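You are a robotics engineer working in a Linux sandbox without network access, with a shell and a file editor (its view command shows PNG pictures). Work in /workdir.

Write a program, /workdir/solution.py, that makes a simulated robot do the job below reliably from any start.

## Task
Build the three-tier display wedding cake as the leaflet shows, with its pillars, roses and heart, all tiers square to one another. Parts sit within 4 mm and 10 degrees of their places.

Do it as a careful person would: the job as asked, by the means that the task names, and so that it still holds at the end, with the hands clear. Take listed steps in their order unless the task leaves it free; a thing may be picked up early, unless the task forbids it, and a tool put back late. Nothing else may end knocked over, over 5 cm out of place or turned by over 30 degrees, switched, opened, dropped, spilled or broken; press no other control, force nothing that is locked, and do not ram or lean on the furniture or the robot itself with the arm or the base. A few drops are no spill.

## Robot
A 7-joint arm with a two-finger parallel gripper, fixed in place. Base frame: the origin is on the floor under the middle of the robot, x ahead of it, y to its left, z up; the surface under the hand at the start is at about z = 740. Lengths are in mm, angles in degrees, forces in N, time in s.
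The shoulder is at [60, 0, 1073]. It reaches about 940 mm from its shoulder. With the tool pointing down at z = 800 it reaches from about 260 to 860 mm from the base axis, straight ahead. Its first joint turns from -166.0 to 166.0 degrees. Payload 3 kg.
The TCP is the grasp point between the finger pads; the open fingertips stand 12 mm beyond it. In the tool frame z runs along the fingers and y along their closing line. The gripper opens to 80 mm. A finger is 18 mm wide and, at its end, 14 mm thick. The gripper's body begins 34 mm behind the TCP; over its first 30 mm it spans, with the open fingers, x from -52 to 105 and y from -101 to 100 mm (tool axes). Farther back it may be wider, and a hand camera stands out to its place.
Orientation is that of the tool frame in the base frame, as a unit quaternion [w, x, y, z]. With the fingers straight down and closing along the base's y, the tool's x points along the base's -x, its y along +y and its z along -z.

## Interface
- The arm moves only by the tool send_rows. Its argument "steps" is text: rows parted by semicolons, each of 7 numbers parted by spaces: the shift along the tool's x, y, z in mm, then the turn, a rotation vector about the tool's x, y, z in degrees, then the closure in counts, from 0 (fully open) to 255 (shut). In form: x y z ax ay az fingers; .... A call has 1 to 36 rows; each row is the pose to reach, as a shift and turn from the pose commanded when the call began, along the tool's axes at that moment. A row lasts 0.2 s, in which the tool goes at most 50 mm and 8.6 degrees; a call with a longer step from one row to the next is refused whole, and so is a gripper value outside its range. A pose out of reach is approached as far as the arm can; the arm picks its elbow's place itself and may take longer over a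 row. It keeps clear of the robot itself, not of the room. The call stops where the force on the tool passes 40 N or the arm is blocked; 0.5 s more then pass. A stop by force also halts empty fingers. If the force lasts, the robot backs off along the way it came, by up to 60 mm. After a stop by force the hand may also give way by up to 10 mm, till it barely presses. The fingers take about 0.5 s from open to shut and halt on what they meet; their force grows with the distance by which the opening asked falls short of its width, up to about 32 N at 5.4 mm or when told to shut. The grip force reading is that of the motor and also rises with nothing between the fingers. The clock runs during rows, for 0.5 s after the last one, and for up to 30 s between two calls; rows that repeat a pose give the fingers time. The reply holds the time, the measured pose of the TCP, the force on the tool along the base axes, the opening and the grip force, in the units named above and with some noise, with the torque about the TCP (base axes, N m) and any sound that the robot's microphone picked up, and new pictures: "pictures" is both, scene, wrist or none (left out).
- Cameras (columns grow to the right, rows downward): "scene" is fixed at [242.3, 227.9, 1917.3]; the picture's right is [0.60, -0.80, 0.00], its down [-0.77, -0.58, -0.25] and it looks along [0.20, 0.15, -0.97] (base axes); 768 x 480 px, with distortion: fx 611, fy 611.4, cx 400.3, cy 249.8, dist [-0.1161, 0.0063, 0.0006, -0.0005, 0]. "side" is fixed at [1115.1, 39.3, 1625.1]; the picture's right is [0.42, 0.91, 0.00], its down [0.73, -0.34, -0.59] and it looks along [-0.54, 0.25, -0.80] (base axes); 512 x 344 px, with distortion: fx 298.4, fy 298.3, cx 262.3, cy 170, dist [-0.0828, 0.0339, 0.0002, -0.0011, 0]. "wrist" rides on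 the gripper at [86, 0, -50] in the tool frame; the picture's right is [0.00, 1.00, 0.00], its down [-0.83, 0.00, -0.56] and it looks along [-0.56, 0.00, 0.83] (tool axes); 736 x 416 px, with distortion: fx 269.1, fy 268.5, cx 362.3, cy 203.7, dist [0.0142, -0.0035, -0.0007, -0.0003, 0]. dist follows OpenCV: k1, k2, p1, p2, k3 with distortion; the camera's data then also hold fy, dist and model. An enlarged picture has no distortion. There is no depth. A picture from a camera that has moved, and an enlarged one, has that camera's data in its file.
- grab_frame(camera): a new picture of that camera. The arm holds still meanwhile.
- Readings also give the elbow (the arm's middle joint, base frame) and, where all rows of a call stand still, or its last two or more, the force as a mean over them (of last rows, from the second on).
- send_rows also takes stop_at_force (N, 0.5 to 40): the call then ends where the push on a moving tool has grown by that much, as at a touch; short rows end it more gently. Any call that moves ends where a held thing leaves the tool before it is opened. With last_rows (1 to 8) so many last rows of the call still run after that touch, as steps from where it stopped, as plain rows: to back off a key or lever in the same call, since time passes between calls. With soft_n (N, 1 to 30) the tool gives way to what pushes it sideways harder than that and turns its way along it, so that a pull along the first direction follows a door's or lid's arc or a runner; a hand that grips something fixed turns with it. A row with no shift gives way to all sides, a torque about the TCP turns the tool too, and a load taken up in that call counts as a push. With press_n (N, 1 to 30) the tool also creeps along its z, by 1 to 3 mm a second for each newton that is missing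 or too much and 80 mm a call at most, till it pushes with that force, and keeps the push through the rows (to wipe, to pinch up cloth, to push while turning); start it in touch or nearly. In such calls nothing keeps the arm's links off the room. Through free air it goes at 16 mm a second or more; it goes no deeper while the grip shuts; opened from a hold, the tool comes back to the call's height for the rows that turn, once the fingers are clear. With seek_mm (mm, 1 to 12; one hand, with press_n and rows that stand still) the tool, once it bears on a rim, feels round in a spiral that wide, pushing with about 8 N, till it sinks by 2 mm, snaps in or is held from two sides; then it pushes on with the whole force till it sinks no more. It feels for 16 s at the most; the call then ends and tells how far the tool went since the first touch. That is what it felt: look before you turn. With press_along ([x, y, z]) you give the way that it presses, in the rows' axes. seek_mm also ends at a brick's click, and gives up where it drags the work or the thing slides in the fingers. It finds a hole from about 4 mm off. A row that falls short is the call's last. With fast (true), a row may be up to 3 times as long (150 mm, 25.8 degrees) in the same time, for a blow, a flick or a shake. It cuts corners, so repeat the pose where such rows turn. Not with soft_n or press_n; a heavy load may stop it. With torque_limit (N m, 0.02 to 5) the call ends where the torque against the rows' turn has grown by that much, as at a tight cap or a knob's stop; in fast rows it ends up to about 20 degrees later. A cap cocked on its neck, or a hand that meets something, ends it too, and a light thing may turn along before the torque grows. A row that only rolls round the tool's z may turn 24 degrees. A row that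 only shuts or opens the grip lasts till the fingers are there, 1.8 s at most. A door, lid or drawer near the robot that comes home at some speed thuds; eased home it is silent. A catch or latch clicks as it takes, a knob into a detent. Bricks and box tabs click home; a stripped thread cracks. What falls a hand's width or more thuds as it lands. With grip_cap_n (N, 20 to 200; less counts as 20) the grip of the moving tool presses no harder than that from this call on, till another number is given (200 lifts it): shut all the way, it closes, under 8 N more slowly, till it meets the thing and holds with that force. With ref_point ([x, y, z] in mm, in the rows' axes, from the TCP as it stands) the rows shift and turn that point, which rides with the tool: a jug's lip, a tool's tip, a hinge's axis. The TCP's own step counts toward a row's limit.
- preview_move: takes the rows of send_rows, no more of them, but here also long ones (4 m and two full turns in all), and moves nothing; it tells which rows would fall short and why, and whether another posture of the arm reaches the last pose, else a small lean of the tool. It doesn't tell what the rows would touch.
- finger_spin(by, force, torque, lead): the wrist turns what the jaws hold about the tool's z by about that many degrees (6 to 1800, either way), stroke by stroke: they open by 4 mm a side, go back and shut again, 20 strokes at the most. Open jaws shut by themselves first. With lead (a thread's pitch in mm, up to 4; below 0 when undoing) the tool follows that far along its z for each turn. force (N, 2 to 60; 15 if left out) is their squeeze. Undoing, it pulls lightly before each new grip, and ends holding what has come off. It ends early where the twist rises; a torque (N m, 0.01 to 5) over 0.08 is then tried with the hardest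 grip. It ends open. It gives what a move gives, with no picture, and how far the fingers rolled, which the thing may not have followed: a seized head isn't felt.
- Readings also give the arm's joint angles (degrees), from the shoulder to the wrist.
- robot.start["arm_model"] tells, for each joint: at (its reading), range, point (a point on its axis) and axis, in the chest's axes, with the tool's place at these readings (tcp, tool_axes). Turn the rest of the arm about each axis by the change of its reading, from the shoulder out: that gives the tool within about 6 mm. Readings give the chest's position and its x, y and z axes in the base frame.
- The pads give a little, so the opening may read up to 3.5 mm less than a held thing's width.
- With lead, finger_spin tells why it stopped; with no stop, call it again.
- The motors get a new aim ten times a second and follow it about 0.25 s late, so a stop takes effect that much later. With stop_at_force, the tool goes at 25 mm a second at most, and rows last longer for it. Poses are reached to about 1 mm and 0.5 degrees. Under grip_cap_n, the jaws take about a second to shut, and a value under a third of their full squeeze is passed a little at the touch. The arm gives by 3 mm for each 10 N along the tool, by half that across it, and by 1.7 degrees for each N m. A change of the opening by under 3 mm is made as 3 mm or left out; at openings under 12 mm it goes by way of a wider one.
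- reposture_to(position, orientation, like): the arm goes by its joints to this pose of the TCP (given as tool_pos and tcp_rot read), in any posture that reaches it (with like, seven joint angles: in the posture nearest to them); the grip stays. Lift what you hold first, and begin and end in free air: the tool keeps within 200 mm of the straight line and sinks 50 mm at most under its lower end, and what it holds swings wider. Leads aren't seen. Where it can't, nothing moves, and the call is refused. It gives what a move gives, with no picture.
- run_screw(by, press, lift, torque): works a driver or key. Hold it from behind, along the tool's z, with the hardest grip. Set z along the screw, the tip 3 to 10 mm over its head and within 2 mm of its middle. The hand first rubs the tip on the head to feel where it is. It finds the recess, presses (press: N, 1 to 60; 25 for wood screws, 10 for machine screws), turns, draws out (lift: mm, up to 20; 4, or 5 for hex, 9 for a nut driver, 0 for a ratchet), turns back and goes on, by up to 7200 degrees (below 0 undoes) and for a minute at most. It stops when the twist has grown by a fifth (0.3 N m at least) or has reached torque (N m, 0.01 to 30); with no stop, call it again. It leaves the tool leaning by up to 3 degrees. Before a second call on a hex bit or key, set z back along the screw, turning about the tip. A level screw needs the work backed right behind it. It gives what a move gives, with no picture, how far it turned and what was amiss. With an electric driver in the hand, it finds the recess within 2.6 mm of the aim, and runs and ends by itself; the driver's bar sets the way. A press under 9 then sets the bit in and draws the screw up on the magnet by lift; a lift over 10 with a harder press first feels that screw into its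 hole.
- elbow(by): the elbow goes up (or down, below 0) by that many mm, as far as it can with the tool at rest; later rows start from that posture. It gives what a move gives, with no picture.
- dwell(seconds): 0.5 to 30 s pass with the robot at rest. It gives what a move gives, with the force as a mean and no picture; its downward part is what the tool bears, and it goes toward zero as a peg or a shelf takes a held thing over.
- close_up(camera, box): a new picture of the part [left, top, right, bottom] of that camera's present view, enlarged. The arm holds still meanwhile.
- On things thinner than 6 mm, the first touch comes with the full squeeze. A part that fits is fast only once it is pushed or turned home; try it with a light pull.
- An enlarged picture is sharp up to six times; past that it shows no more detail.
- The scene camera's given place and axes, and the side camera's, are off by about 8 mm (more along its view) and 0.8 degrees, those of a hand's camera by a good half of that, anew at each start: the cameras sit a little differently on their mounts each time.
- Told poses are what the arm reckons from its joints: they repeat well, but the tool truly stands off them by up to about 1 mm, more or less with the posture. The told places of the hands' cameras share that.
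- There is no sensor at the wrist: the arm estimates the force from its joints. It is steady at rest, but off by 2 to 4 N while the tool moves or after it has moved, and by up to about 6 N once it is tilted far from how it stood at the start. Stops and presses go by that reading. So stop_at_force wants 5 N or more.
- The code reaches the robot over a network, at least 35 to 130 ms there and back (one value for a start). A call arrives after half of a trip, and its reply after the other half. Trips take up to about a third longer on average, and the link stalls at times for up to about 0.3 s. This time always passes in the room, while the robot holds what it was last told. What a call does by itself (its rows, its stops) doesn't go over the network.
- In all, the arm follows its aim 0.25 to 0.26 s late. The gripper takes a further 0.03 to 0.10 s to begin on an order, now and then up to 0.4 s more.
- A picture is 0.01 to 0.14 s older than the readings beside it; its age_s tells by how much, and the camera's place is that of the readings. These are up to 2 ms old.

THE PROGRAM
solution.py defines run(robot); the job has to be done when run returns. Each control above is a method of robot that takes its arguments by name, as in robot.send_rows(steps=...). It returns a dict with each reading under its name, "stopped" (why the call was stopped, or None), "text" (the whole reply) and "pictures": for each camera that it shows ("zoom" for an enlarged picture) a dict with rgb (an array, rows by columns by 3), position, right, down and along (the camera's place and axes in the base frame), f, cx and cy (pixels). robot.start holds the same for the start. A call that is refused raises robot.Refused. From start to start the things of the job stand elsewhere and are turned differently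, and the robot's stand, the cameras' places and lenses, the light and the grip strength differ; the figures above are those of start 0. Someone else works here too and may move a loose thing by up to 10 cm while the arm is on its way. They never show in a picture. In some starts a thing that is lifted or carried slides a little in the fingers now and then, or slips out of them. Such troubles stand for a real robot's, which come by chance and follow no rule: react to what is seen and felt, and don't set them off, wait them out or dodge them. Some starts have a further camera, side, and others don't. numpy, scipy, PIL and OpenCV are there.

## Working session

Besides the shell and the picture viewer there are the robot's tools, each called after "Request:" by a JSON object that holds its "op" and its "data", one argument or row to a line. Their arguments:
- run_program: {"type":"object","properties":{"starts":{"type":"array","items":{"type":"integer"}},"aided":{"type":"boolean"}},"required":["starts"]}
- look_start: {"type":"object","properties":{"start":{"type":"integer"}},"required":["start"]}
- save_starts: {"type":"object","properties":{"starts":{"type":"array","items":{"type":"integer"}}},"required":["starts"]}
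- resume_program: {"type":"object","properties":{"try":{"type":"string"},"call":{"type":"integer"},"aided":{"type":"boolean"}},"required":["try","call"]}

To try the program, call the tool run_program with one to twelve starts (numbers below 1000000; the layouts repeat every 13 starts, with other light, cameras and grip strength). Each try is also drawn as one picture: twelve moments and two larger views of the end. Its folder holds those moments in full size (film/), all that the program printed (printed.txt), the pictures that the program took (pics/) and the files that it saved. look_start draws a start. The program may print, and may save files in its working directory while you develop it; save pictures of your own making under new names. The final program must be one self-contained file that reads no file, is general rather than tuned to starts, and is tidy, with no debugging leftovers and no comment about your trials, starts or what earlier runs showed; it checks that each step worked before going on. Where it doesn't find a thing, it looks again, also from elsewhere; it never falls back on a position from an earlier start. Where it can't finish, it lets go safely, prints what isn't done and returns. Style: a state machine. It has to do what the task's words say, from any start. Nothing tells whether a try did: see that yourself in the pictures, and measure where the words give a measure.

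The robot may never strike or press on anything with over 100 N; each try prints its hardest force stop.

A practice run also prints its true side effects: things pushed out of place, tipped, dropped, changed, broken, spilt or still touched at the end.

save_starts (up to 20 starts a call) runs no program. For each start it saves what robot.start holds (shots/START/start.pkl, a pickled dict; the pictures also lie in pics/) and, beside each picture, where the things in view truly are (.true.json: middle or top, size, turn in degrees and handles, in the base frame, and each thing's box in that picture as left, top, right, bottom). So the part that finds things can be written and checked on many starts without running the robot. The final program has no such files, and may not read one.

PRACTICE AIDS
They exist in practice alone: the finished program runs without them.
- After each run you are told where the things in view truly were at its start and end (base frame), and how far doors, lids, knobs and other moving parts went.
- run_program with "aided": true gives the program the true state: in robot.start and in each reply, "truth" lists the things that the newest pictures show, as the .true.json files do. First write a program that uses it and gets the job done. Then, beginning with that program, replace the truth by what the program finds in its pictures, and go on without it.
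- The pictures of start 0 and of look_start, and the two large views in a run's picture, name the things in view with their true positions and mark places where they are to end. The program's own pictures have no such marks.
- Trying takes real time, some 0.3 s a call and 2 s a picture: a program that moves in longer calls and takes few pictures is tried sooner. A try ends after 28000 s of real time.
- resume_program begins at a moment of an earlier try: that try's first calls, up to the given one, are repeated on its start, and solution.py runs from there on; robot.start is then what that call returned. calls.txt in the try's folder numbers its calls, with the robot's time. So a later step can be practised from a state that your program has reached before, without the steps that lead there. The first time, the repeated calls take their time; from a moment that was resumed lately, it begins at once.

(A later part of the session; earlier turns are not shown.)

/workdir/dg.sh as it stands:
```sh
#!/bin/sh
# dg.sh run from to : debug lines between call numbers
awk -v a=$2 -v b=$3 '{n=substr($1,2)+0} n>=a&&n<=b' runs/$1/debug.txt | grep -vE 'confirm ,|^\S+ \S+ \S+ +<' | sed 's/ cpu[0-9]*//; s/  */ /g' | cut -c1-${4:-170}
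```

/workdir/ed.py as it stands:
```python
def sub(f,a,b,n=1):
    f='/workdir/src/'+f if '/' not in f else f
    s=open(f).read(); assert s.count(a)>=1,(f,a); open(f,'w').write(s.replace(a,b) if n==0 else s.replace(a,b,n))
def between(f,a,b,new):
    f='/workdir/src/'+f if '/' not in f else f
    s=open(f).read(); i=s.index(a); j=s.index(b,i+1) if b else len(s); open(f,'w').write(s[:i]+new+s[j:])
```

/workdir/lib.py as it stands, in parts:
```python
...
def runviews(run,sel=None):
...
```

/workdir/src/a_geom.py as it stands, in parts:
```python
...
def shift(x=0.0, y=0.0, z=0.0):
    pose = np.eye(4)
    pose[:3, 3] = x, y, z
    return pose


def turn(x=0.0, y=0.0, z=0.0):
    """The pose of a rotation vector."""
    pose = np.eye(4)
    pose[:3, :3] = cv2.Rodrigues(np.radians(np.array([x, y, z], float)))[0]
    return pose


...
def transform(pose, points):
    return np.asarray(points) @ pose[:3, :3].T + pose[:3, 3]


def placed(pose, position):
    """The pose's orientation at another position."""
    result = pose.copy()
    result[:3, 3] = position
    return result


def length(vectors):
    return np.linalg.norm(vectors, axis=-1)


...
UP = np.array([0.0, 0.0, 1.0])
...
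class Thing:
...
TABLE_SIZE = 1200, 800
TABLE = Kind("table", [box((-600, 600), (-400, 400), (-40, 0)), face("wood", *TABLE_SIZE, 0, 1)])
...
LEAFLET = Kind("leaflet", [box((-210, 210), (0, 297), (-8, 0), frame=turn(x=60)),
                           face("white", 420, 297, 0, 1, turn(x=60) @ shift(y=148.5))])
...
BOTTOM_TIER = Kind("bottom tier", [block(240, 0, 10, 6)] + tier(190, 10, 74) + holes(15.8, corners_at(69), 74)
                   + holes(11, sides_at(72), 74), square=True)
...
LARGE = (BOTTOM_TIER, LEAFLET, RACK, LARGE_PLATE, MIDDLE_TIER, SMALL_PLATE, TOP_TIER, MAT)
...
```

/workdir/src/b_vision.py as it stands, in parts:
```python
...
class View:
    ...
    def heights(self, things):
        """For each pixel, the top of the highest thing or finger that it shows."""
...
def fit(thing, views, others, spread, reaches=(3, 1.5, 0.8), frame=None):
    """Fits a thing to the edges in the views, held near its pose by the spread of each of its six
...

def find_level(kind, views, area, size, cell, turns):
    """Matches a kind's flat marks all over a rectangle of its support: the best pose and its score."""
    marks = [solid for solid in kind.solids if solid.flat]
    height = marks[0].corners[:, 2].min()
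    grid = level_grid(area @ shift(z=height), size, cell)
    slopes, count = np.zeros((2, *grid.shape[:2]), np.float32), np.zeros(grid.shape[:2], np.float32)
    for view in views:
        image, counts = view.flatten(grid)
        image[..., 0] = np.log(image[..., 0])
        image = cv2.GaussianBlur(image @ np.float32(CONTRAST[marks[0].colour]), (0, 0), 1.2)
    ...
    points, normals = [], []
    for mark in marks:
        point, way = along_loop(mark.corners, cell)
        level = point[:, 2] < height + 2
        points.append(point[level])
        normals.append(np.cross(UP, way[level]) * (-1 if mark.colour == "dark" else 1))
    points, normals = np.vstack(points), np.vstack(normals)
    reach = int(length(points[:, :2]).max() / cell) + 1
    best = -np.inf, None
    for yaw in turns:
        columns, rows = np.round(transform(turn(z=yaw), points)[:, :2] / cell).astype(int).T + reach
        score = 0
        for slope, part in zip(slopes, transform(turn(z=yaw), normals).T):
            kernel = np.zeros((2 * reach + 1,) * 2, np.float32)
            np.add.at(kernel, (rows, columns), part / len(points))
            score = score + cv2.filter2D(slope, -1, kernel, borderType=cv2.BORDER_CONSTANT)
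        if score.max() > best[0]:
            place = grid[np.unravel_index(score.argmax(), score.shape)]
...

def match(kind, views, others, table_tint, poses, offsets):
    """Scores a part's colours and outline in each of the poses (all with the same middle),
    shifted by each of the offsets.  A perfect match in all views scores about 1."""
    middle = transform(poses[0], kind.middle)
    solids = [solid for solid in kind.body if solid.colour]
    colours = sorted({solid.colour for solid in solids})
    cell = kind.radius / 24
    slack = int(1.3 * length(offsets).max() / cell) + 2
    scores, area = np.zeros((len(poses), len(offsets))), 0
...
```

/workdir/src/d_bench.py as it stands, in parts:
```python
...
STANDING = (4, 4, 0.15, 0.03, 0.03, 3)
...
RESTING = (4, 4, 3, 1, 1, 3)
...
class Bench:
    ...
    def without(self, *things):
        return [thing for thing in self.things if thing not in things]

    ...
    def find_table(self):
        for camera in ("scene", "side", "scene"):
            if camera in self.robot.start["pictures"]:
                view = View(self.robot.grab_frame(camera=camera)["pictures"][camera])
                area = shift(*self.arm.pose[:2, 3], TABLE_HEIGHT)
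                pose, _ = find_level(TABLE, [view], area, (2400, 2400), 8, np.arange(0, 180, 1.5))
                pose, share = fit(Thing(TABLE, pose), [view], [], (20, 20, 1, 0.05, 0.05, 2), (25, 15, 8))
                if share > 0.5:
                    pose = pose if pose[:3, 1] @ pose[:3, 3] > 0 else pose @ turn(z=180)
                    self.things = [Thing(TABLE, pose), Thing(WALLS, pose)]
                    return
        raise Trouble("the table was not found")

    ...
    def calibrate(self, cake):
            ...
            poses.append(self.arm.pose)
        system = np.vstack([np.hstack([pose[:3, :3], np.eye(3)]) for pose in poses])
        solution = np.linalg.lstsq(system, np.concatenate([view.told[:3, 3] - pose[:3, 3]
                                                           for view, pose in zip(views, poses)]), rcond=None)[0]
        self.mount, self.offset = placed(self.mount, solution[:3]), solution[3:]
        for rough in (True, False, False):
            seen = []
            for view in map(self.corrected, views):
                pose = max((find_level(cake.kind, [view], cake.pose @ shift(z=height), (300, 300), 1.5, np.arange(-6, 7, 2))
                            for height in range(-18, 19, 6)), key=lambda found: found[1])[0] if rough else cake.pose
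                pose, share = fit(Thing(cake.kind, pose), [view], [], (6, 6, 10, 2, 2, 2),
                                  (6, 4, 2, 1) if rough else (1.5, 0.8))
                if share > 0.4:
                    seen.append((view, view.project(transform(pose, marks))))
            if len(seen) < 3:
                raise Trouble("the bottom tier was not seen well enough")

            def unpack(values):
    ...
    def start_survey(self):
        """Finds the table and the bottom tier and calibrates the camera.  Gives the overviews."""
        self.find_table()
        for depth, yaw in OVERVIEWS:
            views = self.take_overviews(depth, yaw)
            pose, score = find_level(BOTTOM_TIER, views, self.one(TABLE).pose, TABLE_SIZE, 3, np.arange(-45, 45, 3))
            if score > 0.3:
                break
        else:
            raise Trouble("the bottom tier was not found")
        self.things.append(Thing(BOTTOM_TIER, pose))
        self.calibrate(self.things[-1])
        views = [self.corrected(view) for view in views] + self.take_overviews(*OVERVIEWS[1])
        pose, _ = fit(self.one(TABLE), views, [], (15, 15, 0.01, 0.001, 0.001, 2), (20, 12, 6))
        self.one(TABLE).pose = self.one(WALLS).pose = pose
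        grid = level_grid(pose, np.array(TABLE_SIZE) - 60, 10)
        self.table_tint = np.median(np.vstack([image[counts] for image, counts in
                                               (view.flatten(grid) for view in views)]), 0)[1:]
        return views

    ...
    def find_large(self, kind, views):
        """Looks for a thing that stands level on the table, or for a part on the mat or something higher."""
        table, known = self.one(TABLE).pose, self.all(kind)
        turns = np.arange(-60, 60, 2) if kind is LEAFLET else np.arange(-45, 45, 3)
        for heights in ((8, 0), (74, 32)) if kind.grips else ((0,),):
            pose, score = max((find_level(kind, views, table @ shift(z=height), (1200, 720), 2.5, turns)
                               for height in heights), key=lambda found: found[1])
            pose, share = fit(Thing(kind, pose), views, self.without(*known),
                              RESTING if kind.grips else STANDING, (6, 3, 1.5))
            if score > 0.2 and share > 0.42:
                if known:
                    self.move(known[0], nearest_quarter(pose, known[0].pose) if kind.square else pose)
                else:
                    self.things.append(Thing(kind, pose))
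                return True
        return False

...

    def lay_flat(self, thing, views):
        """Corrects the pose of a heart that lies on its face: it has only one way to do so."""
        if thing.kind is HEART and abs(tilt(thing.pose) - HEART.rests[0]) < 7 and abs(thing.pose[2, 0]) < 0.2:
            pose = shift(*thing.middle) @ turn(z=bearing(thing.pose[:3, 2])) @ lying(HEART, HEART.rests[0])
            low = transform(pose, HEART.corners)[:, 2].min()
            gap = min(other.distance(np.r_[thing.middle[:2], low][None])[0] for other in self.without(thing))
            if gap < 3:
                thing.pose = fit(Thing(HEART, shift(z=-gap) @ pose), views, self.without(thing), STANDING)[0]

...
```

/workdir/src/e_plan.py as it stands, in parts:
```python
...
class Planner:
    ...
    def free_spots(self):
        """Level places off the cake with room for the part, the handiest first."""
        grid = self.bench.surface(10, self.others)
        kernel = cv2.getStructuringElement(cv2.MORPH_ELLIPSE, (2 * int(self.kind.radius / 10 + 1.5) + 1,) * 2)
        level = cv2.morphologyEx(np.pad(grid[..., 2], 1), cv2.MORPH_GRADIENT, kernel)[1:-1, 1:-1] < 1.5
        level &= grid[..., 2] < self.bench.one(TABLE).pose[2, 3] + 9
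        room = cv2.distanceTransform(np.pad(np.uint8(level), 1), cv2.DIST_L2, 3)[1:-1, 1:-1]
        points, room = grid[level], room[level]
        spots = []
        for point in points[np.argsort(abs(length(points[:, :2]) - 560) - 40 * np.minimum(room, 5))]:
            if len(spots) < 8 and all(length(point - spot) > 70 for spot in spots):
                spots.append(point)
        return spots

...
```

View /workdir/v/m.png

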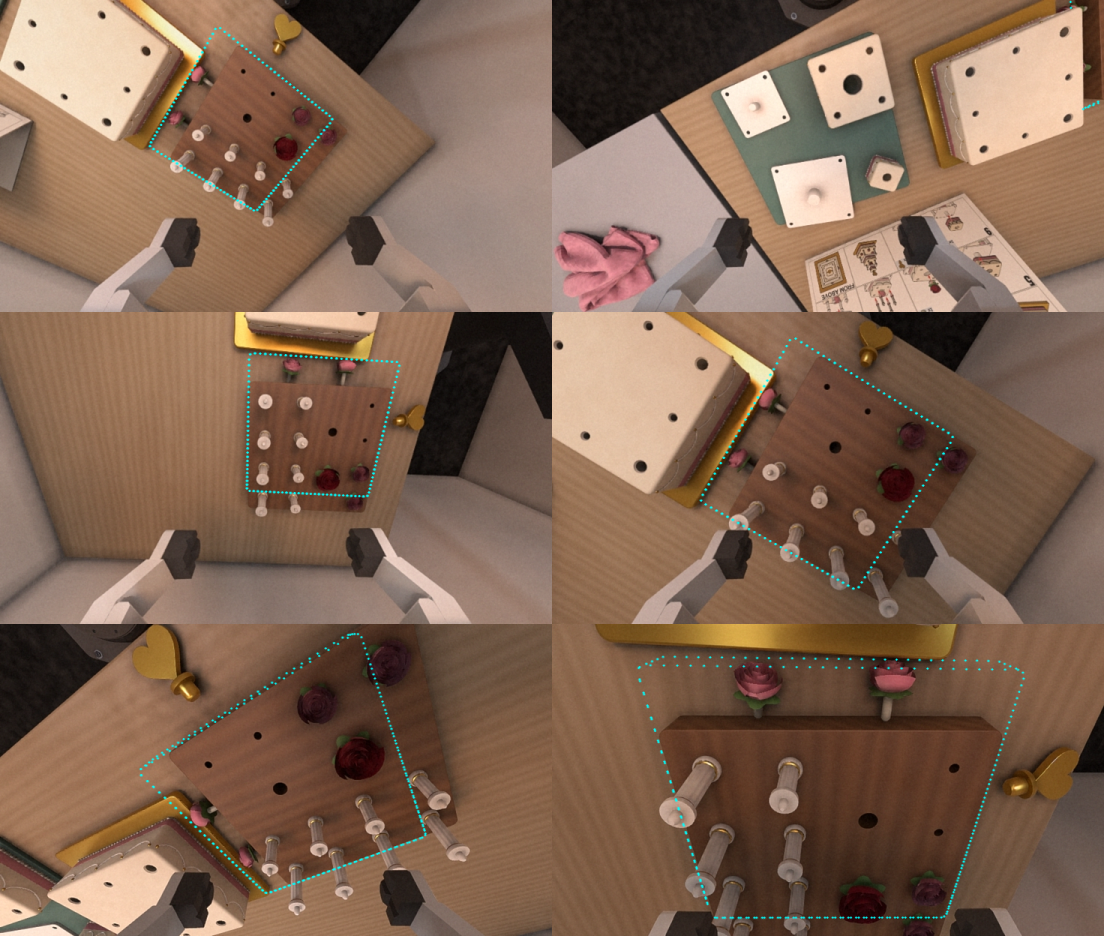

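```bash
cd /workdir; python3 - <<'E'
from ed import *
f='b_vision.py'
sub(f,'''def find_level(kind, views, area, size, cell, turns):
    """Matches a kind's flat marks all over a rectangle of its support: the best pose and its score."""''',
'''def find_level(kind, views, area, size, cell, turns):
    """Matches a kind's flat marks all over a rectangle of its support: the best few scores with their poses."""''')
between(f,'    best = -np.inf, None\n    for yaw','def match(','''    best, yaws = np.zeros_like(count), np.zeros_like(count)
    for yaw in turns:
        columns, rows = np.round(transform(turn(z=yaw), points)[:, :2] / cell).astype(int).T + reach
        score = 0
        for slope, part in zip(slopes, transform(turn(z=yaw), normals).T):
            kernel = np.zeros((2 * reach + 1,) * 2, np.float32)
            np.add.at(kernel, (rows, columns), part / len(points))
            score = score + cv2.filter2D(slope, -1, kernel, borderType=cv2.BORDER_CONSTANT)
        yaws[score > best], best = yaw, np.maximum(best, score)
    return [(score, placed(area @ turn(z=yaws[peak]), grid[peak] - height * UP))
            for score, peak in peaks(best, grid, 6 * cell, 4)]


def peaks(scores, grid, spacing, count):
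    """The highest scores on a grid that lie so far apart, each with its index."""
    for _ in range(count):
        peak = np.unravel_index(scores.argmax(), scores.shape)
        yield float(scores[peak]), peak
        scores = scores * (length(grid[..., :2] - grid[peak][:2]) > spacing)


def first(pair):
    return pair[0]


''')
f='d_bench.py'
sub(f,'''pose, _ = find_level(TABLE, [view], area, (2400, 2400), 8, np.arange(0, 180, 1.5))
                pose, share = fit(Thing(TABLE, pose), [view], [], (20, 20, 1, 0.05, 0.05, 2), (25, 15, 8))''',
'''found = find_level(TABLE, [view], area, (2400, 2400), 8, np.arange(0, 180, 1.5))
                pose, share = best_fit(TABLE, found, [view], [], (20, 20, 1, 0.05, 0.05, 2), (25, 15, 8))''')
sub(f,'''                pose = max((find_level(cake.kind, [view], cake.pose @ shift(z=height), (300, 300), 1.5, np.arange(-6, 7, 2))
                            for height in range(-18, 19, 6)), key=lambda found: found[1])[0] if rough else cake.pose''',
'''                pose = max((find_level(cake.kind, [view], cake.pose @ shift(z=height), (300, 300), 1.5, range(-6, 7, 2))[0]
                            for height in range(-18, 19, 6)), key=first)[1] if rough else cake.pose''')
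sub(f,'pose, score = find_level(BOTTOM_TIER, views, self.one(TABLE).pose, TABLE_SIZE, 3, np.arange(-45, 45, 3))','score, pose = find_level(BOTTOM_TIER, views, self.one(TABLE).pose, TABLE_SIZE, 3, range(-45, 45, 3))[0]')
between(f,'            pose, score = max((find_level(kind','                if known:','''            found = [one for height in heights
                     for one in find_level(kind, views, table @ shift(z=height), (1200, 720), 2.5, turns)]
            pose, share = best_fit(kind, found, views, self.without(*known), RESTING if kind.grips else STANDING, (6, 3, 1.5))
            if share > 0.45:
''')
between(f,'        spots = []\n        while best.max()','    def lay_flat','''        return [ground[peak] + UP * heights[peak] for score, peak in peaks(best, ground, 28, 8) if score > 0.22]

''')
sub('b_vision.py','''def match(kind''','''def best_fit(kind, found, views, others, spread, reaches):
    """Of the scored poses, the one that a kind fits best, and its share of edges."""
    best = 0, None, 0
    for score, pose in found:
        if score > max(0.2, 0.6 * max(found, key=first)[0]):
            pose, share = fit(Thing(kind, pose), views, others, spread, reaches)
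            best = max(best, (np.nan_to_num(share) + score, pose, share), key=first)
    return best[1:]


def match(kind''')
for f in ('d_bench.py','e_plan.py','f_job.py'):
    for n in ('option','result'):
        try: sub(f,f'lambda {n}: {n}[0]','first',0)
        except AssertionError: pass
E
cat > t.py <<'E'
from lib import *
import lib
for run in sorted(os.path.basename(d) for d in glob.glob('runs/011_*')+glob.glob('runs/013_*')+glob.glob('runs/014_*')):
    V,LOG=runviews(run,range(0,12))
    if len(V)<12: continue
    views=V[:3]+V[8:11]; th=V[11].things; table=th[0].pose; out=run; t0=time.time()
    known=th[:3]
    for kind in LARGE[1:]:
        turns = np.arange(-60, 60, 2) if kind is LEAFLET else np.arange(-45, 45, 3)
        found=[o for h in ((8,0) if kind.grips else (0,)) for o in find_level(kind,views,table@shift(z=h),(1200,720),2.5,turns)]
        sp=RESTING if kind.grips else STANDING
        p,s=best_fit(kind,found,views,known,sp,(6,3,1.5))
        far=[o for o in found if length((o[1]-p)[:2,3])>12]; q,s2=best_fit(kind,far,views,known,sp,(6,3,1.5))
        old=[t for t in th if t.kind is kind]
        out+=' | %s %.2f/%.2f (%.2f/%.2f) %s'%(''.join(w[0] for w in kind.name.split()),max(o[0] for o in found if length((o[1]-p)[:2,3])<12),s,max(o[0] for o in far),s2,'%.0f'%length((old[0].pose-p)[:3,3]) if old else '-')
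        known=known+[Thing(kind,p)]
    print(out.replace('0.','.'),'%.0fs'%(time.time()-t0))
E
python3 t.py
```

```text
011_start0 | l .71/.70 (.69/.71) 0 | r .41/.81 (.39/.54) 0 | lp .71/.76 (.33/.37) 0 | mt .69/.77 (.29/.43) 0 | sp .59/.81 (.29/.39) 0 | tt .73/.86 (.36/.78) 0 | m .59/.69 (.34/.43) 0 10s
011_start1 | l .70/.76 (.67/.60) 10 | r .35/.72 (.36/.51) 11 | lp .70/.73 (.32/.73) 0 | mt .75/.71 (.27/.35) 0 | sp .67/.73 (.34/.44) 0 | tt .74/.85 (.49/.82) 0 | m .59/.53 (.32/.37) 1 11s
011_start11 | l .71/.67 (.70/.58) 0 | r .41/.55 (.40/.55) 0 | lp .71/.76 (.32/.35) 0 | mt .68/.67 (.23/.69) 0 | sp .66/.77 (.29/.39) 0 | tt .71/.84 (.39/.97) 0 | m .54/.69 (.35/.46) 0 11s
011_start12 | l .67/.76 (.65/.75) 0 | r .38/.81 (.36/.49) 0 | lp .74/.82 (.33/.36) 0 | mt .75/.78 (.26/.41) 0 | sp .71/.83 (.30/.39) 0 | tt .64/.86 (.43/.92) 0 | m .55/.72 (.38/.46) 0 11s
011_start2 | l .60/.72 (.57/.55) 0 | r .42/.76 (.35/.49) 0 | lp .71/.77 (.33/.30) 0 | mt .75/.74 (.27/.29) 0 | sp .63/.80 (.28/.79) 0 | tt .73/.90 (.39/.78) 0 | m .42/.59 (.33/.46) 0 11s
011_start4 | l .72/.78 (.69/.74) 0 | r .39/.84 (.38/.67) 1 | lp .73/.75 (.33/.31) 0 | mt .74/.76 (.27/.51) 0 | sp .64/.81 (.30/.74) 0 | tt .77/.84 (.40/.83) 0 | m .45/.68 (.29/.51) 0 10s
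011_start5 | l .68/.70 (.66/.65) 0 | r .45/.75 (.37/.53) 0 | lp .74/.82 (.32/.37) 0 | mt .64/.75 (.23/.59) 0 | sp .69/.84 (.34/.40) 0 | tt .64/.85 (.38/.93) 1 | m .55/.74 (.35/.48) 0 10s
011_start6 | l .70/.74 (.68/.64) 0 | r .42/.63 (.40/.51) 0 | lp .71/.75 (.33/.33) 0 | mt .75/.73 (.26/.47) 0 | sp .48/.80 (.28/.39) 0 | tt .75/.87 (.41/.95) 0 | m .47/.59 (.37/.44) 0 10s
011_start7 | l .70/.66 (.67/.54) 0 | r .45/.66 (.40/.59) 3 | lp .70/.74 (.35/.33) 0 | mt .74/.65 (.27/.42) 0 | sp .58/.79 (.28/.36) 0 | tt .75/.82 (.42/.94) 0 | m .46/.61 (.32/.44) - 10s
011_start8 | l .72/.80 (.68/.66) 0 | r .45/.81 (.37/.55) 0 | lp .71/.77 (.31/.32) 0 | mt .75/.75 (.26/.40) 0 | sp .69/.84 (.29/.48) 0 | tt .72/.90 (.42/.81) 0 | m .55/.69 (.35/.49) 0 10s
011_start9 | l .70/.61 (.68/.49) 0 | r .39/.58 (.35/.37) 1 | lp .70/.63 (.31/.59) 0 | mt .61/.55 (.25/.56) 0 | sp .64/.63 (.28/.58) 0 | tt .72/.70 (.40/.96) 0 | m .39/.56 (.35/.49) - 10s
013_start0 | l .71/.69 (.69/.72) 0 | r .41/.87 (.38/.61) 0 | lp .71/.78 (.33/.36) 0 | mt .69/.75 (.28/.42) 0 | sp .60/.81 (.30/.39) 0 | tt .73/.88 (.36/.72) 0 | m .59/.69 (.34/.48) 0 10s
013_start1 | l .68/.63 (.66/.50) 0 | r .35/.63 (.35/.44) 0 | lp .67/.58 (.33/.60) 0 | mt .73/.58 (.26/.34) 0 | sp .60/.60 (.36/.45) 0 | tt .73/.78 (.47/.78) 0 | m .52/.44 (.30/.32) - 10s
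013_start2 | l .60/.71 (.57/.57) 0 | r .42/.74 (.35/.49) 0 | lp .71/.77 (.33/1.00) 0 | mt .75/.75 (.26/.27) 0 | sp .63/.80 (.29/.79) 0 | tt .73/.91 (.38/.89) 0 | m .43/.60 (.33/.46) 0 10s
013_start4 | l .72/.86 (.69/.70) 0 | r .39/.82 (.37/.65) 0 | lp .73/.75 (.33/.32) 0 | mt .71/.74 (.27/.52) 0 | sp .49/.81 (.30/.73) 0 | tt .76/.85 (.40/.92) 0 | m .45/.69 (.29/.52) 0 10s
014_start26 | l .72/.87 (.69/.67) 0 | r .41/.73 (.38/.49) 0 | lp .71/.80 (.32/.38) 0 | mt .69/.76 (.29/.43) 0 | sp .60/.78 (.31/.37) 0 | tt .72/.89 (.39/.95) 0 | m .57/.71 (.33/.41) 0 10s
014_start27 | l .71/.80 (.69/.70) 0 | r .35/.80 (.34/.51) 0 | lp .73/.83 (.35/.74) 0 | mt .75/.86 (.29/.45) 0 | sp .72/.86 (.35/.46) 0 | tt .73/.92 (.40/.86) 0 | m .58/.74 (.34/.52) 0 10s
014_start28 | l .59/.72 (.57/.69) 0 | r .40/.61 (.33/.39) 0 | lp .68/.66 (.32/.31) 0 | mt .72/.51 (.25/.36) 0 | sp .58/.61 (.28/.58) 0 | tt .70/.76 (.38/.72) 0 | m .44/.60 (.30/.40) 0 11s
014_start30 | l .72/.82 (.69/.59) 2 | r .40/.64 (.38/.46) 0 | lp .72/.76 (.33/.38) 0 | mt .70/.72 (.25/.47) 0 | sp .47/.76 (.29/.73) 0 | tt .76/.86 (.35/.88) 0 | m .44/.61 (.28/.53) 0 11s
014_start32 | l .71/.79 (.69/.61) 0 | r .41/.86 (.42/.59) 44 | lp .74/.82 (.33/.38) 0 | mt .75/.83 (.25/.52) 0 | sp .49/.84 (.30/.78) 0 | tt .76/.91 (.41/.93) 0 | m .45/.47 (.36/.41) 0 11s
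014_start38 | l .65/.72 (.63/.58) 0 | r .38/.77 (.33/.53) 1 | lp .72/.75 (.34/.35) 0 | mt .74/.75 (.26/.41) 0 | sp .66/.78 (.30/.30) 0 | tt .59/.83 (.40/.76) 0 | m .60/.68 (.36/.50) 0 11s
```

```bash
cd /workdir; grep -n 'set_down\|== locate\|did not' runs/014_start38/debug.txt | head -8 | cut -c1-120; ./dg.sh 014_start38 85 135 150
```

```text
62:[59 v23 cpu36] == locate <top tier [752.12 346.26 744.54] yaw -29.4 tilt 6.9>
90:[75 v28 cpu92] == set_down 
115:[93 v33 cpu93] == locate <small rose [ 51.98 689.89 757.36] yaw -55.5 tilt 88.8>
129:[114 v38 cpu95] == set_down 
148:[165 v50 cpu96]    TROUBLE Trouble('the small rose did not go in')
152:[168 v50 cpu103] == set_down 
162:[185 v55 cpu104] == locate <small rose [358.76 448.53 762.47] yaw 138.0 tilt 117.4>
176:[206 v60 cpu118] == set_down 
[85 v30] == verify 
[93 v33] fit top tier [v30, v31, v32] share 0.65 d [-0.33 -0.04 -0.91] [ 0.96 0.42 -0.2 ]
[93 v33] locate , <top tier [ 16.37 591.04 741.15] yaw 0.4 tilt 0.8> -> True
[93 v33] == foresee 
[93 v33] == choose 
[93 v33] == locate <small rose [ 51.98 689.89 757.36] yaw -55.5 tilt 88.8>
[100 v36] fit small rose [v33, v34, v35] share 0.95 d [-0.02 0.02 0.26] [-0.28 -0.54 -0.19]
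[100 v36] fit small rose [v33, v34, v35] share 0.96 d [-0.04 -0.07 0.12] [-0.47 -0.02 -0.28]
[100 v36] locate , <small rose [ 51.98 689.89 757.36] yaw -55.5 tilt 88.8> -> True
[100 v36] pick [ 64.8 676.6 767.18 20.31 19.6 -46.02] cost 3.5 grip (0, 0, 18.5)
[100 v36] == approach 
[104 v37] fit small rose [v36] share 1.00 d [-0.06 -0.55 -0.16] [ 0.19 0.18 -0.48]
[104 v37] == grasp 
[111 v37] opening 31.0 hold [11.76 0.24 16.97] [-0.87 -0.01 -0.49]
[111 v37] == lift 
[113 v38] fit small rose [v37] hand share 1.00 d [-0.15 -0.52 0.29] [ 0.17 -0.63 -0.17]
[113 v38] == carry 
[114 v38] placing [463.21 350.01 833.09 51.55 -30.28 60.15] cost 2.7 seat(bottom tier,(0, -72, 74))
[114 v38] == set_down 
[116 v40] fit small rose [v38] hand share 0.98 d [-0.18 -0.32 0.57] [ 0.11 -1.55 -0.1 ]
[116 v40] fit bottom tier [v38, v39] share 0.72 d [-0.47 -1.21 0.13] [ 0.06 0.01 -0.55]
[122 v40] STOP send_rows stopped in row 7: the force on the tool changed by as much as was aske [463.0, 349.2, 849.5] [0.9, -1.4, 0.5]
[125 v42] fit small rose [v40] hand share 0.98 d [-0.22 -0.27 0.61] [ 0.22 -2.1 -0.3 ]
[125 v42] fit bottom tier [v40, v41] share 0.73 d [-1.14 -0.75 -0.02] [-0.02 0.01 -0.18]
[131 v42] STOP send_rows stopped in row 6: the force on the tool changed by as much as was aske [461.7, 349.1, 851.4] [-1.2, -1.1, 0.5]
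[134 v44] fit small rose [v42] hand share 0.98 d [-0.21 -0.41 0.65] [ 0.22 -2.05 -0.26]
[134 v44] fit bottom tier [v42, v43] share 0.74 d [-0.98 -0.81 0.17] [-0. 0.03 -0.28]
```

```bash
cd /workdir; ls; wc -l src/*; cat mk.sh; cat src/a_geom.py
```

```text
cal.pkl
cal0.py
cal1.py
dev
dg.sh
dims.py
ed.py
ends.py
lib.py
m2.py
m3.py
meas.py
mk.sh
mont.py
pics
rosedata.py
runs
shots
sm.py
solution.py
src
start0
summ.py
t.py
t2.py
v
world.py
  367 src/a_geom.py
  313 src/b_vision.py
  206 src/c_arm.py
  395 src/d_bench.py
  190 src/e_plan.py
  271 src/f_job.py
 1742 total
#!/bin/sh
cd /workdir; cat src/*.py > solution.py; for f in "$@"; do cat dev/$f.py >> solution.py; done; python3 -c "import solution"
"""Builds the three-tier display cake of the leaflet.

Every part has a small solid model.  The models are fitted to the edges in the hand
camera's pictures, and the same models keep the hand clear of everything on the table.
A state machine takes the parts through locate, grasp, carry, set down and verify.
Lengths are in mm and angles in degrees; poses are 4 x 4 matrices in the base frame.
"""
from collections import Counter
from dataclasses import dataclass, field
from enum import Enum, auto
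from functools import cached_property, lru_cache
from itertools import product, takewhile

import cv2
import numpy as np
from scipy.optimize import least_squares
from scipy.spatial.transform import Rotation


# ---------------------------------------------------------------------------- geometry

def shift(x=0.0, y=0.0, z=0.0):
    pose = np.eye(4)
    pose[:3, 3] = x, y, z
    return pose


def turn(x=0.0, y=0.0, z=0.0):
    """The pose of a rotation vector."""
    pose = np.eye(4)
    pose[:3, :3] = cv2.Rodrigues(np.radians(np.array([x, y, z], float)))[0]
    return pose


def rotation_vector(pose):
    return Rotation.from_matrix(pose[:3, :3]).as_rotvec(degrees=True)


def inverse(pose):
    result = np.eye(4)
    result[:3, :3] = pose[:3, :3].T
    result[:3, 3] = -pose[:3, 3] @ pose[:3, :3]
    return result


def transform(pose, points):
    return np.asarray(points) @ pose[:3, :3].T + pose[:3, 3]


def placed(pose, position):
    """The pose's orientation at another position."""
    result = pose.copy()
    result[:3, 3] = position
    return result


def length(vectors):
    return np.linalg.norm(vectors, axis=-1)


def unit(vectors):
    return vectors / np.maximum(length(vectors), 1e-9)[..., None]


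def angle_between(a, b):
    return np.degrees(np.arccos(np.clip(unit(np.asarray(a)) @ unit(np.asarray(b)), -1, 1)))


def bearing(vector):
    return np.degrees(np.arctan2(vector[1], vector[0]))


def tilt(pose):
    return angle_between(pose[:3, 2], UP)


def swing(a, b):
    """The shortest rotation that takes direction a to direction b."""
    axis = np.cross(a, b)
    return turn(*(unit(axis) if length(axis) > 1e-9 else np.array([1.0, 0, 0])) * angle_between(a, b))


def along_loop(corners, spacing):
    """Evenly spaced points of a closed polygon, and its direction at each."""
    sides = np.roll(corners, -1, 0) - corners
    ends = np.cumsum(length(sides))
    count = max(int(ends[-1] / spacing), 8)
    run = (np.arange(count) + 0.5) * ends[-1] / count
    side = np.searchsorted(ends, run)
    way = unit(sides[side])
    return corners[side] + sides[side] - way * (ends[side] - run)[:, None], way


def bunches(points):
    """The points in bunches of near neighbours, all of one size."""
    if len(points) <= BUNCH:
        return np.resize(points, (1, BUNCH, 3))
    order = points[:, np.ptp(points, axis=0).argmax()].argsort()
    return np.vstack([bunches(points[half]) for half in np.array_split(order, 2)])


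BUNCH = 26
UP = np.array([0.0, 0.0, 1.0])
DOWNWARD = np.diag([-1.0, 1.0, -1.0, 1.0])


# ------------------------------------------------------------------------------ models

class Solid:
    """A convex piece: a rectangle (or a point) with a rim whose width changes along z.

    The profile lists (z, rim).  With one entry the piece is a flat mark, such as the mouth
    of a hole.  The colour names how its outline stands out; None means it is not fitted.
    """

    def __init__(self, colour, profile, half=(0, 0), frame=np.eye(4)):
        self.colour, self.half, self.frame, self.back = colour, np.array(half, float), frame, inverse(frame)
        self.z, self.rim = np.array(profile, float).T
        self.flat = len(self.z) == 1
        angles = np.radians(np.arange(4.5, 360, 9))
        ways = np.stack([np.cos(angles), np.sin(angles)], 1)
        self.rings = [transform(frame, np.c_[np.sign(ways) * half + ways * rim * 1.002, np.full(len(ways), z)])
                      for z, rim in profile]
        self.corners = np.vstack(self.rings)
        self.middle = self.corners.mean(0)
        self.radius = length(self.corners - self.middle).max()

    def distance(self, points):
        x, y, z = transform(self.back, points).T
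        x, y = abs(x) - self.half[0], abs(y) - self.half[1]
        side = np.hypot(np.maximum(x, 0), np.maximum(y, 0)) + np.minimum(np.maximum(x, y), 0)
        side -= np.interp(z, self.z, self.rim)
        end = np.maximum(self.z[0] - z, z - self.z[-1])
        return np.hypot(np.maximum(side, 0), np.maximum(end, 0)) + np.minimum(np.maximum(side, end), 0)

    def skin(self, spacing):
        """Points all over the surface."""
        size = 2 * (self.half + self.rim.max())
        steps = [np.linspace(-s / 2, s / 2, int(s / spacing) + 2) for s in size]
        heights = np.linspace(self.z[0], self.z[-1], int(np.ptp(self.z) / spacing) + 2)
        points = transform(self.frame, np.stack(np.meshgrid(*steps, heights[[0, -1]]), -1).reshape(-1, 3))
        rings = np.array(self.rings)
        walls = [along_loop(np.apply_along_axis(lambda c: np.interp(z, self.z, c), 0, rings), spacing)[0]
                 for z in heights]
        return np.vstack([points[self.distance(points) < 0.5]] + walls)


def disc(colour, diameter, low, high, frame=np.eye(4)):
    return Solid(colour, [(low, diameter / 2), (high, diameter / 2)], frame=frame)


def box(x, y, z, colour=None, corner=0.5, frame=np.eye(4)):
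    return Solid(colour, [(z[0], corner), (z[1], corner)], (np.ptp(x) / 2 - corner, np.ptp(y) / 2 - corner),
                 frame @ shift(np.mean(x), np.mean(y)))


def block(side, low, high, corner, colour=None):
    return box((-side / 2, side / 2), (-side / 2, side / 2), (low, high), colour, corner)


def face(colour, width, depth, z, corner, frame=np.eye(4)):
    return Solid(colour, [(z, corner)], (width / 2 - corner, depth / 2 - corner), frame)


def holes(diameter, places, z):
    return [Solid("dark", [(z, diameter / 2)], frame=shift(x, y)) for x, y in places]


def peg(colour, diameter, depth):
    return Solid(colour, [(-depth, diameter / 2 - 1.5), (1.5 - depth, diameter / 2), (0, diameter / 2)])


def corners_at(offset):
    return [(offset, offset), (-offset, offset), (-offset, -offset), (offset, -offset)]


def sides_at(offset):
    return [(0, offset), (-offset, 0), (offset, 0), (0, -offset)]


@dataclass(eq=False)
class Grip:
    """Where a part is pinched.  The roll is that of the closing line from the part's y, the
    slant that of the fingers from the part's axis (above 0 the camera's side is up), and the rise
    how much higher they may hold.  A grip by the ends closes along the axis, and only shifts a part."""
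    point: tuple
    width: float
    rolls: tuple = tuple(range(0, 360, 15))
    most_slant: float = 180
    best_slant: float = 0
    most_rise: float = 11
    by_ends: bool = False


@dataclass(eq=False)
class Kind:
    """A sort of thing.  Its origin is the middle of the face that it is seated on."""
    name: str
    solids: list
    grips: list = field(default_factory=list)
    depth: float = 0          # how far it goes into, or onto, its seat
    square: bool = False      # whether its turn about z matters
    rests: tuple = (0,)       # the tilts at which it lies on a level surface
    colours: tuple = ()       # what it is picked out by, if it is small
    most_lean: float = 60     # how far the hand may lean with it

    def __post_init__(self):
        self.body = [solid for solid in self.solids if not solid.flat]
        self.corners = np.vstack([solid.corners for solid in self.solids])
        self.middle = (self.corners.min(0) + self.corners.max(0)) / 2
        self.radius = length(self.corners - self.middle).max()

    @cached_property
    def skin(self):
        return bunches(np.vstack([solid.skin(8) for solid in self.body]))


@dataclass(eq=False)
class Thing:
    kind: Kind
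    pose: np.ndarray
    seat: object = None       # the seat that it stands in, if any

    @property
    def middle(self):
        return transform(self.pose, self.kind.middle)

    @property
    def corners(self):
        return transform(self.pose, self.kind.corners)

    @property
    def built_in(self):
        return self.seat is not None and self.seat.on_cake

    def distance(self, points):
        local = transform(inverse(self.pose), points)
        return np.min([solid.distance(local) for solid in self.kind.body], 0)


@dataclass(eq=False)
class Seat:
    """A place for a part on another thing: on the cake, or else in the rack."""
    kind: Kind
    holder: Thing
    point: tuple

    @property
    def pose(self):
        return self.holder.pose @ shift(*self.point)

    @property
    def on_cake(self):
        return self.holder.kind is not RACK


def pillar(name, foot, depth, width, shaft, height, pin):
    solids = [peg("white", foot, depth), disc("white", width, 0, 5), disc(None, shaft + 2, 5, 7),
              Solid("white", [(7, shaft / 2), (height - 7, shaft / 2 - 0.5)]),
              disc(None, shaft + 1, height - 7, height - 5),
              disc("white", width, height - 5, height),
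              Solid("white", [(height, pin / 2), (height + 6.5, pin / 2), (height + 9, 1.5)])]
    return Kind(name, solids, [Grip((0, 0, height - 2.5), width)], depth, rests=(90,), colours=("white",))


def plate(name, side, thickness, offset, bore, boss, height):
    top = thickness + height
    solids = [block(side, 0, thickness, 6), face("white", side - 0.4, side - 0.4, thickness, 6.5),
              Solid("white", [(thickness, boss / 2), (top - 2.5, boss / 2), (top, boss / 2 - 2.5)])]
    return Kind(name, solids + holes(bore, corners_at(offset), thickness),
                [Grip((0, 0, thickness + 15), boss, most_slant=30, most_rise=6)], 9, True)


def tier(side, low, high):
    return [Solid(None, [(low, 7), (high - 3.5, 7), (high, 3.5)], (side / 2 - 7,) * 2),
            block(side + 5, low, low + 15, 7), face("white", side - 1.2, side - 1.2, high - 1.5, 7)]


ACROSS = turn(x=90)
QUARTERS = (0, 90, 180, 270)
TABLE_SIZE = 1200, 800

TABLE = Kind("table", [box((-600, 600), (-400, 400), (-40, 0)), face("wood", *TABLE_SIZE, 0, 1)])
WALLS = Kind("walls", [box((-700, -600), (-1200, 500), (-100, 1000)), box((-700, 1200), (400, 500), (-100, 1000)),
                       box((-700, 1200), (150, 400), (350, 1000))])
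LEAFLET = Kind("leaflet", [box((-210, 210), (0, 297), (-8, 0), frame=turn(x=60)),
                           face("white", 420, 297, 0, 1, turn(x=60) @ shift(y=148.5))])
MAT = Kind("mat", [block(320, 0, 8, 10), face("teal", 320, 320, 8, 10)], square=True)
RACK = Kind("rack", [block(256, 0, 32, 6, "brown"), face("brown", 256, 256, 32, 6)], square=True)
BOTTOM_TIER = Kind("bottom tier", [block(240, 0, 10, 6)] + tier(190, 10, 74) + holes(15.8, corners_at(69), 74)
                   + holes(11, sides_at(72), 74), square=True)
MIDDLE_TIER = Kind("middle tier", tier(120, 0, 50) + holes(34.2, [(0, 0)], 50) + holes(13.5, corners_at(40), 50),
                   [Grip((x, y, 44), 45, rolls, most_slant=0, most_rise=0) for (x, y), rolls in
                    zip(sides_at(38), [(0, 180), (90, 270), (90, 270), (0, 180)])], 25, True)
TOP_TIER = Kind("top tier", tier(56, 0, 42) + holes(19.9, [(0, 0)], 42), [Grip((0, 0, 33), 56, QUARTERS, most_slant=30, most_rise=6)], 23, True)
LARGE_PLATE = plate("large plate", 160, 6, 69, 8.4, 30, 25)
SMALL_PLATE = plate("small plate", 100, 5, 40, 7.5, 16, 22.5)
LONG_PILLAR = pillar("long pillar", 12, 25, 21, 16, 62, 7)
SHORT_PILLAR = pillar("short pillar", 10, 20, 19, 14, 48, 6)
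SMALL_ROSE = Kind("small rose", [peg("white", 7, 20), disc("green", 26, 0, 3),
                                 Solid("pink", [(3, 10), (8, 15), (14, 16.5), (19, 14), (22, 8)])],
                  [Grip((0, 0, 15), 33, best_slant=-20), Grip((0, 0, 18.5), 33, most_slant=65, best_slant=-20),
                   Grip((0, 0, 1), 42, (0, 180), by_ends=True)], 20, rests=(90, 180), colours=("pink", "green"))
LARGE_ROSE = Kind("large rose", [peg("white", 30, 16), disc("green", 38, 0, 3),
                                 Solid("red", [(3, 14), (11, 21), (19, 23), (26, 19), (30, 11)])],
                  [Grip((0, 0, 19), 46, best_slant=-15), Grip((0, 0, 7), 46, (0, 180), by_ends=True)],
                  16, rests=(90, 180), colours=("red", "green"))
HEART = Kind("heart", [peg("gold", 16, 14), disc("gold", 25.6, 0, 4.5),
                       disc("gold", 25.6, -4, 4, shift(11.8, 0, 35.4) @ ACROSS),
                       disc("gold", 25.6, -4, 4, shift(-11.8, 0, 35.4) @ ACROSS),
                       box((-14, 14), (-14, 14), (-4, 4), "gold", frame=shift(z=25.4) @ ACROSS @ turn(z=45))],
             [Grip((0, 0, 37), 8, (0, 180)), *(Grip((0, y, 35.4), 49, (90, 270)) for y in (-2.5, 2.5)),
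              Grip((0, 0, 2.2), 25.6, (75, 90, 105, 255, 270, 285)), Grip((0, 0, 17), 60, (0, 180), by_ends=True)],
             14, True, (101.4,), ("gold",), 105)

# The leaflet's steps: the part, what it goes on, and where.
STEPS = [(SMALL_ROSE, BOTTOM_TIER, [(x, y, 74) for x, y in sides_at(72)]),
         (LONG_PILLAR, BOTTOM_TIER, [(x, y, 74) for x, y in corners_at(69)]),
         (LARGE_PLATE, BOTTOM_TIER, [(0, 0, 74 + 62)]),
         (MIDDLE_TIER, LARGE_PLATE, [(0, 0, 6)]),
         (LARGE_ROSE, MIDDLE_TIER, [(0, 0, 50)]),
         (SHORT_PILLAR, MIDDLE_TIER, [(x, y, 50) for x, y in corners_at(40)]),
         (SMALL_PLATE, MIDDLE_TIER, [(0, 0, 50 + 48)]),
         (TOP_TIER, SMALL_PLATE, [(0, 0, 5)]),
         (HEART, TOP_TIER, [(0, 0, 42)])]
LARGE = (BOTTOM_TIER, LEAFLET, RACK, LARGE_PLATE, MIDDLE_TIER, SMALL_PLATE, TOP_TIER, MAT)
RACK_HOLES = ([(kind, (x, y, 32)) for kind, y in ((LONG_PILLAR, 96), (SHORT_PILLAR, 32), (SMALL_ROSE, -96))
               for x in (-96, -32, 32, 96)] + [(LARGE_ROSE, (-45, -32, 32)), (HEART, (45, -32, 32))])


@lru_cache(maxsize=None)
def fingers(opening):
    """The two fingers, in the tool frame."""
    near = opening / 2
    return Kind("fingers", [box((-width, width), (near, near + thickness), z, frame=side)
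                            for side in (turn(), turn(z=180))
                            for width, thickness, z in ((9, 14, (0, 12)), (10, 20, (-14, 0)), (10.5, 28, (-34, -14)))])


PALM = Kind("palm", [box((-20, 20), (-101, 101), (-50, -34), corner=8), disc(None, 160, -145, -120),
                     box((-31, 31), (-101, 101), (-110, -50), corner=15), box((-52, -28), (-18, 18), (-78, -38)),
                     box((80, 106), (-14, 14), (-75, -43)), box((30, 85), (-12, 12), (-95, -60))])


def hand_skin(opening):
    return np.vstack([PALM.skin, fingers(round(opening)).skin])


def clearances(poses, skin, things, most):
    """For each pose, how far a skin (given in its frame) stays from the things, up to most."""
    poses = np.asarray(poses)
    rotations, places = poses[:, :3, :3].transpose(0, 2, 1), poses[:, None, :3, 3]
    middles = skin.mean(1)
    radii, cloud = length(skin - middles[:, None]).max(1), middles @ rotations + places
    low, high = cloud.min(1) - radii.max(), cloud.max(1) + radii.max()
    result = np.full(len(poses), float(most))
    for thing in things:
        for solid in thing.kind.body:
            corners = transform(thing.pose, solid.corners)
            close = np.flatnonzero(((high > corners.min(0) - most) & (low < corners.max(0) + most)).all(1) & (result > -5))
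            if len(close):
                back = inverse(thing.pose)
                gaps = solid.distance(transform(back, cloud[close].reshape(-1, 3))).reshape(len(close), -1)
                pose, bunch = np.nonzero(gaps - radii < result[close, None])
                points = transform(back, skin[bunch] @ rotations[close[pose]] + places[close[pose]])
                np.minimum.at(result, close[pose], solid.distance(points.reshape(-1, 3)).reshape(-1, BUNCH).min(1))
    return result
```

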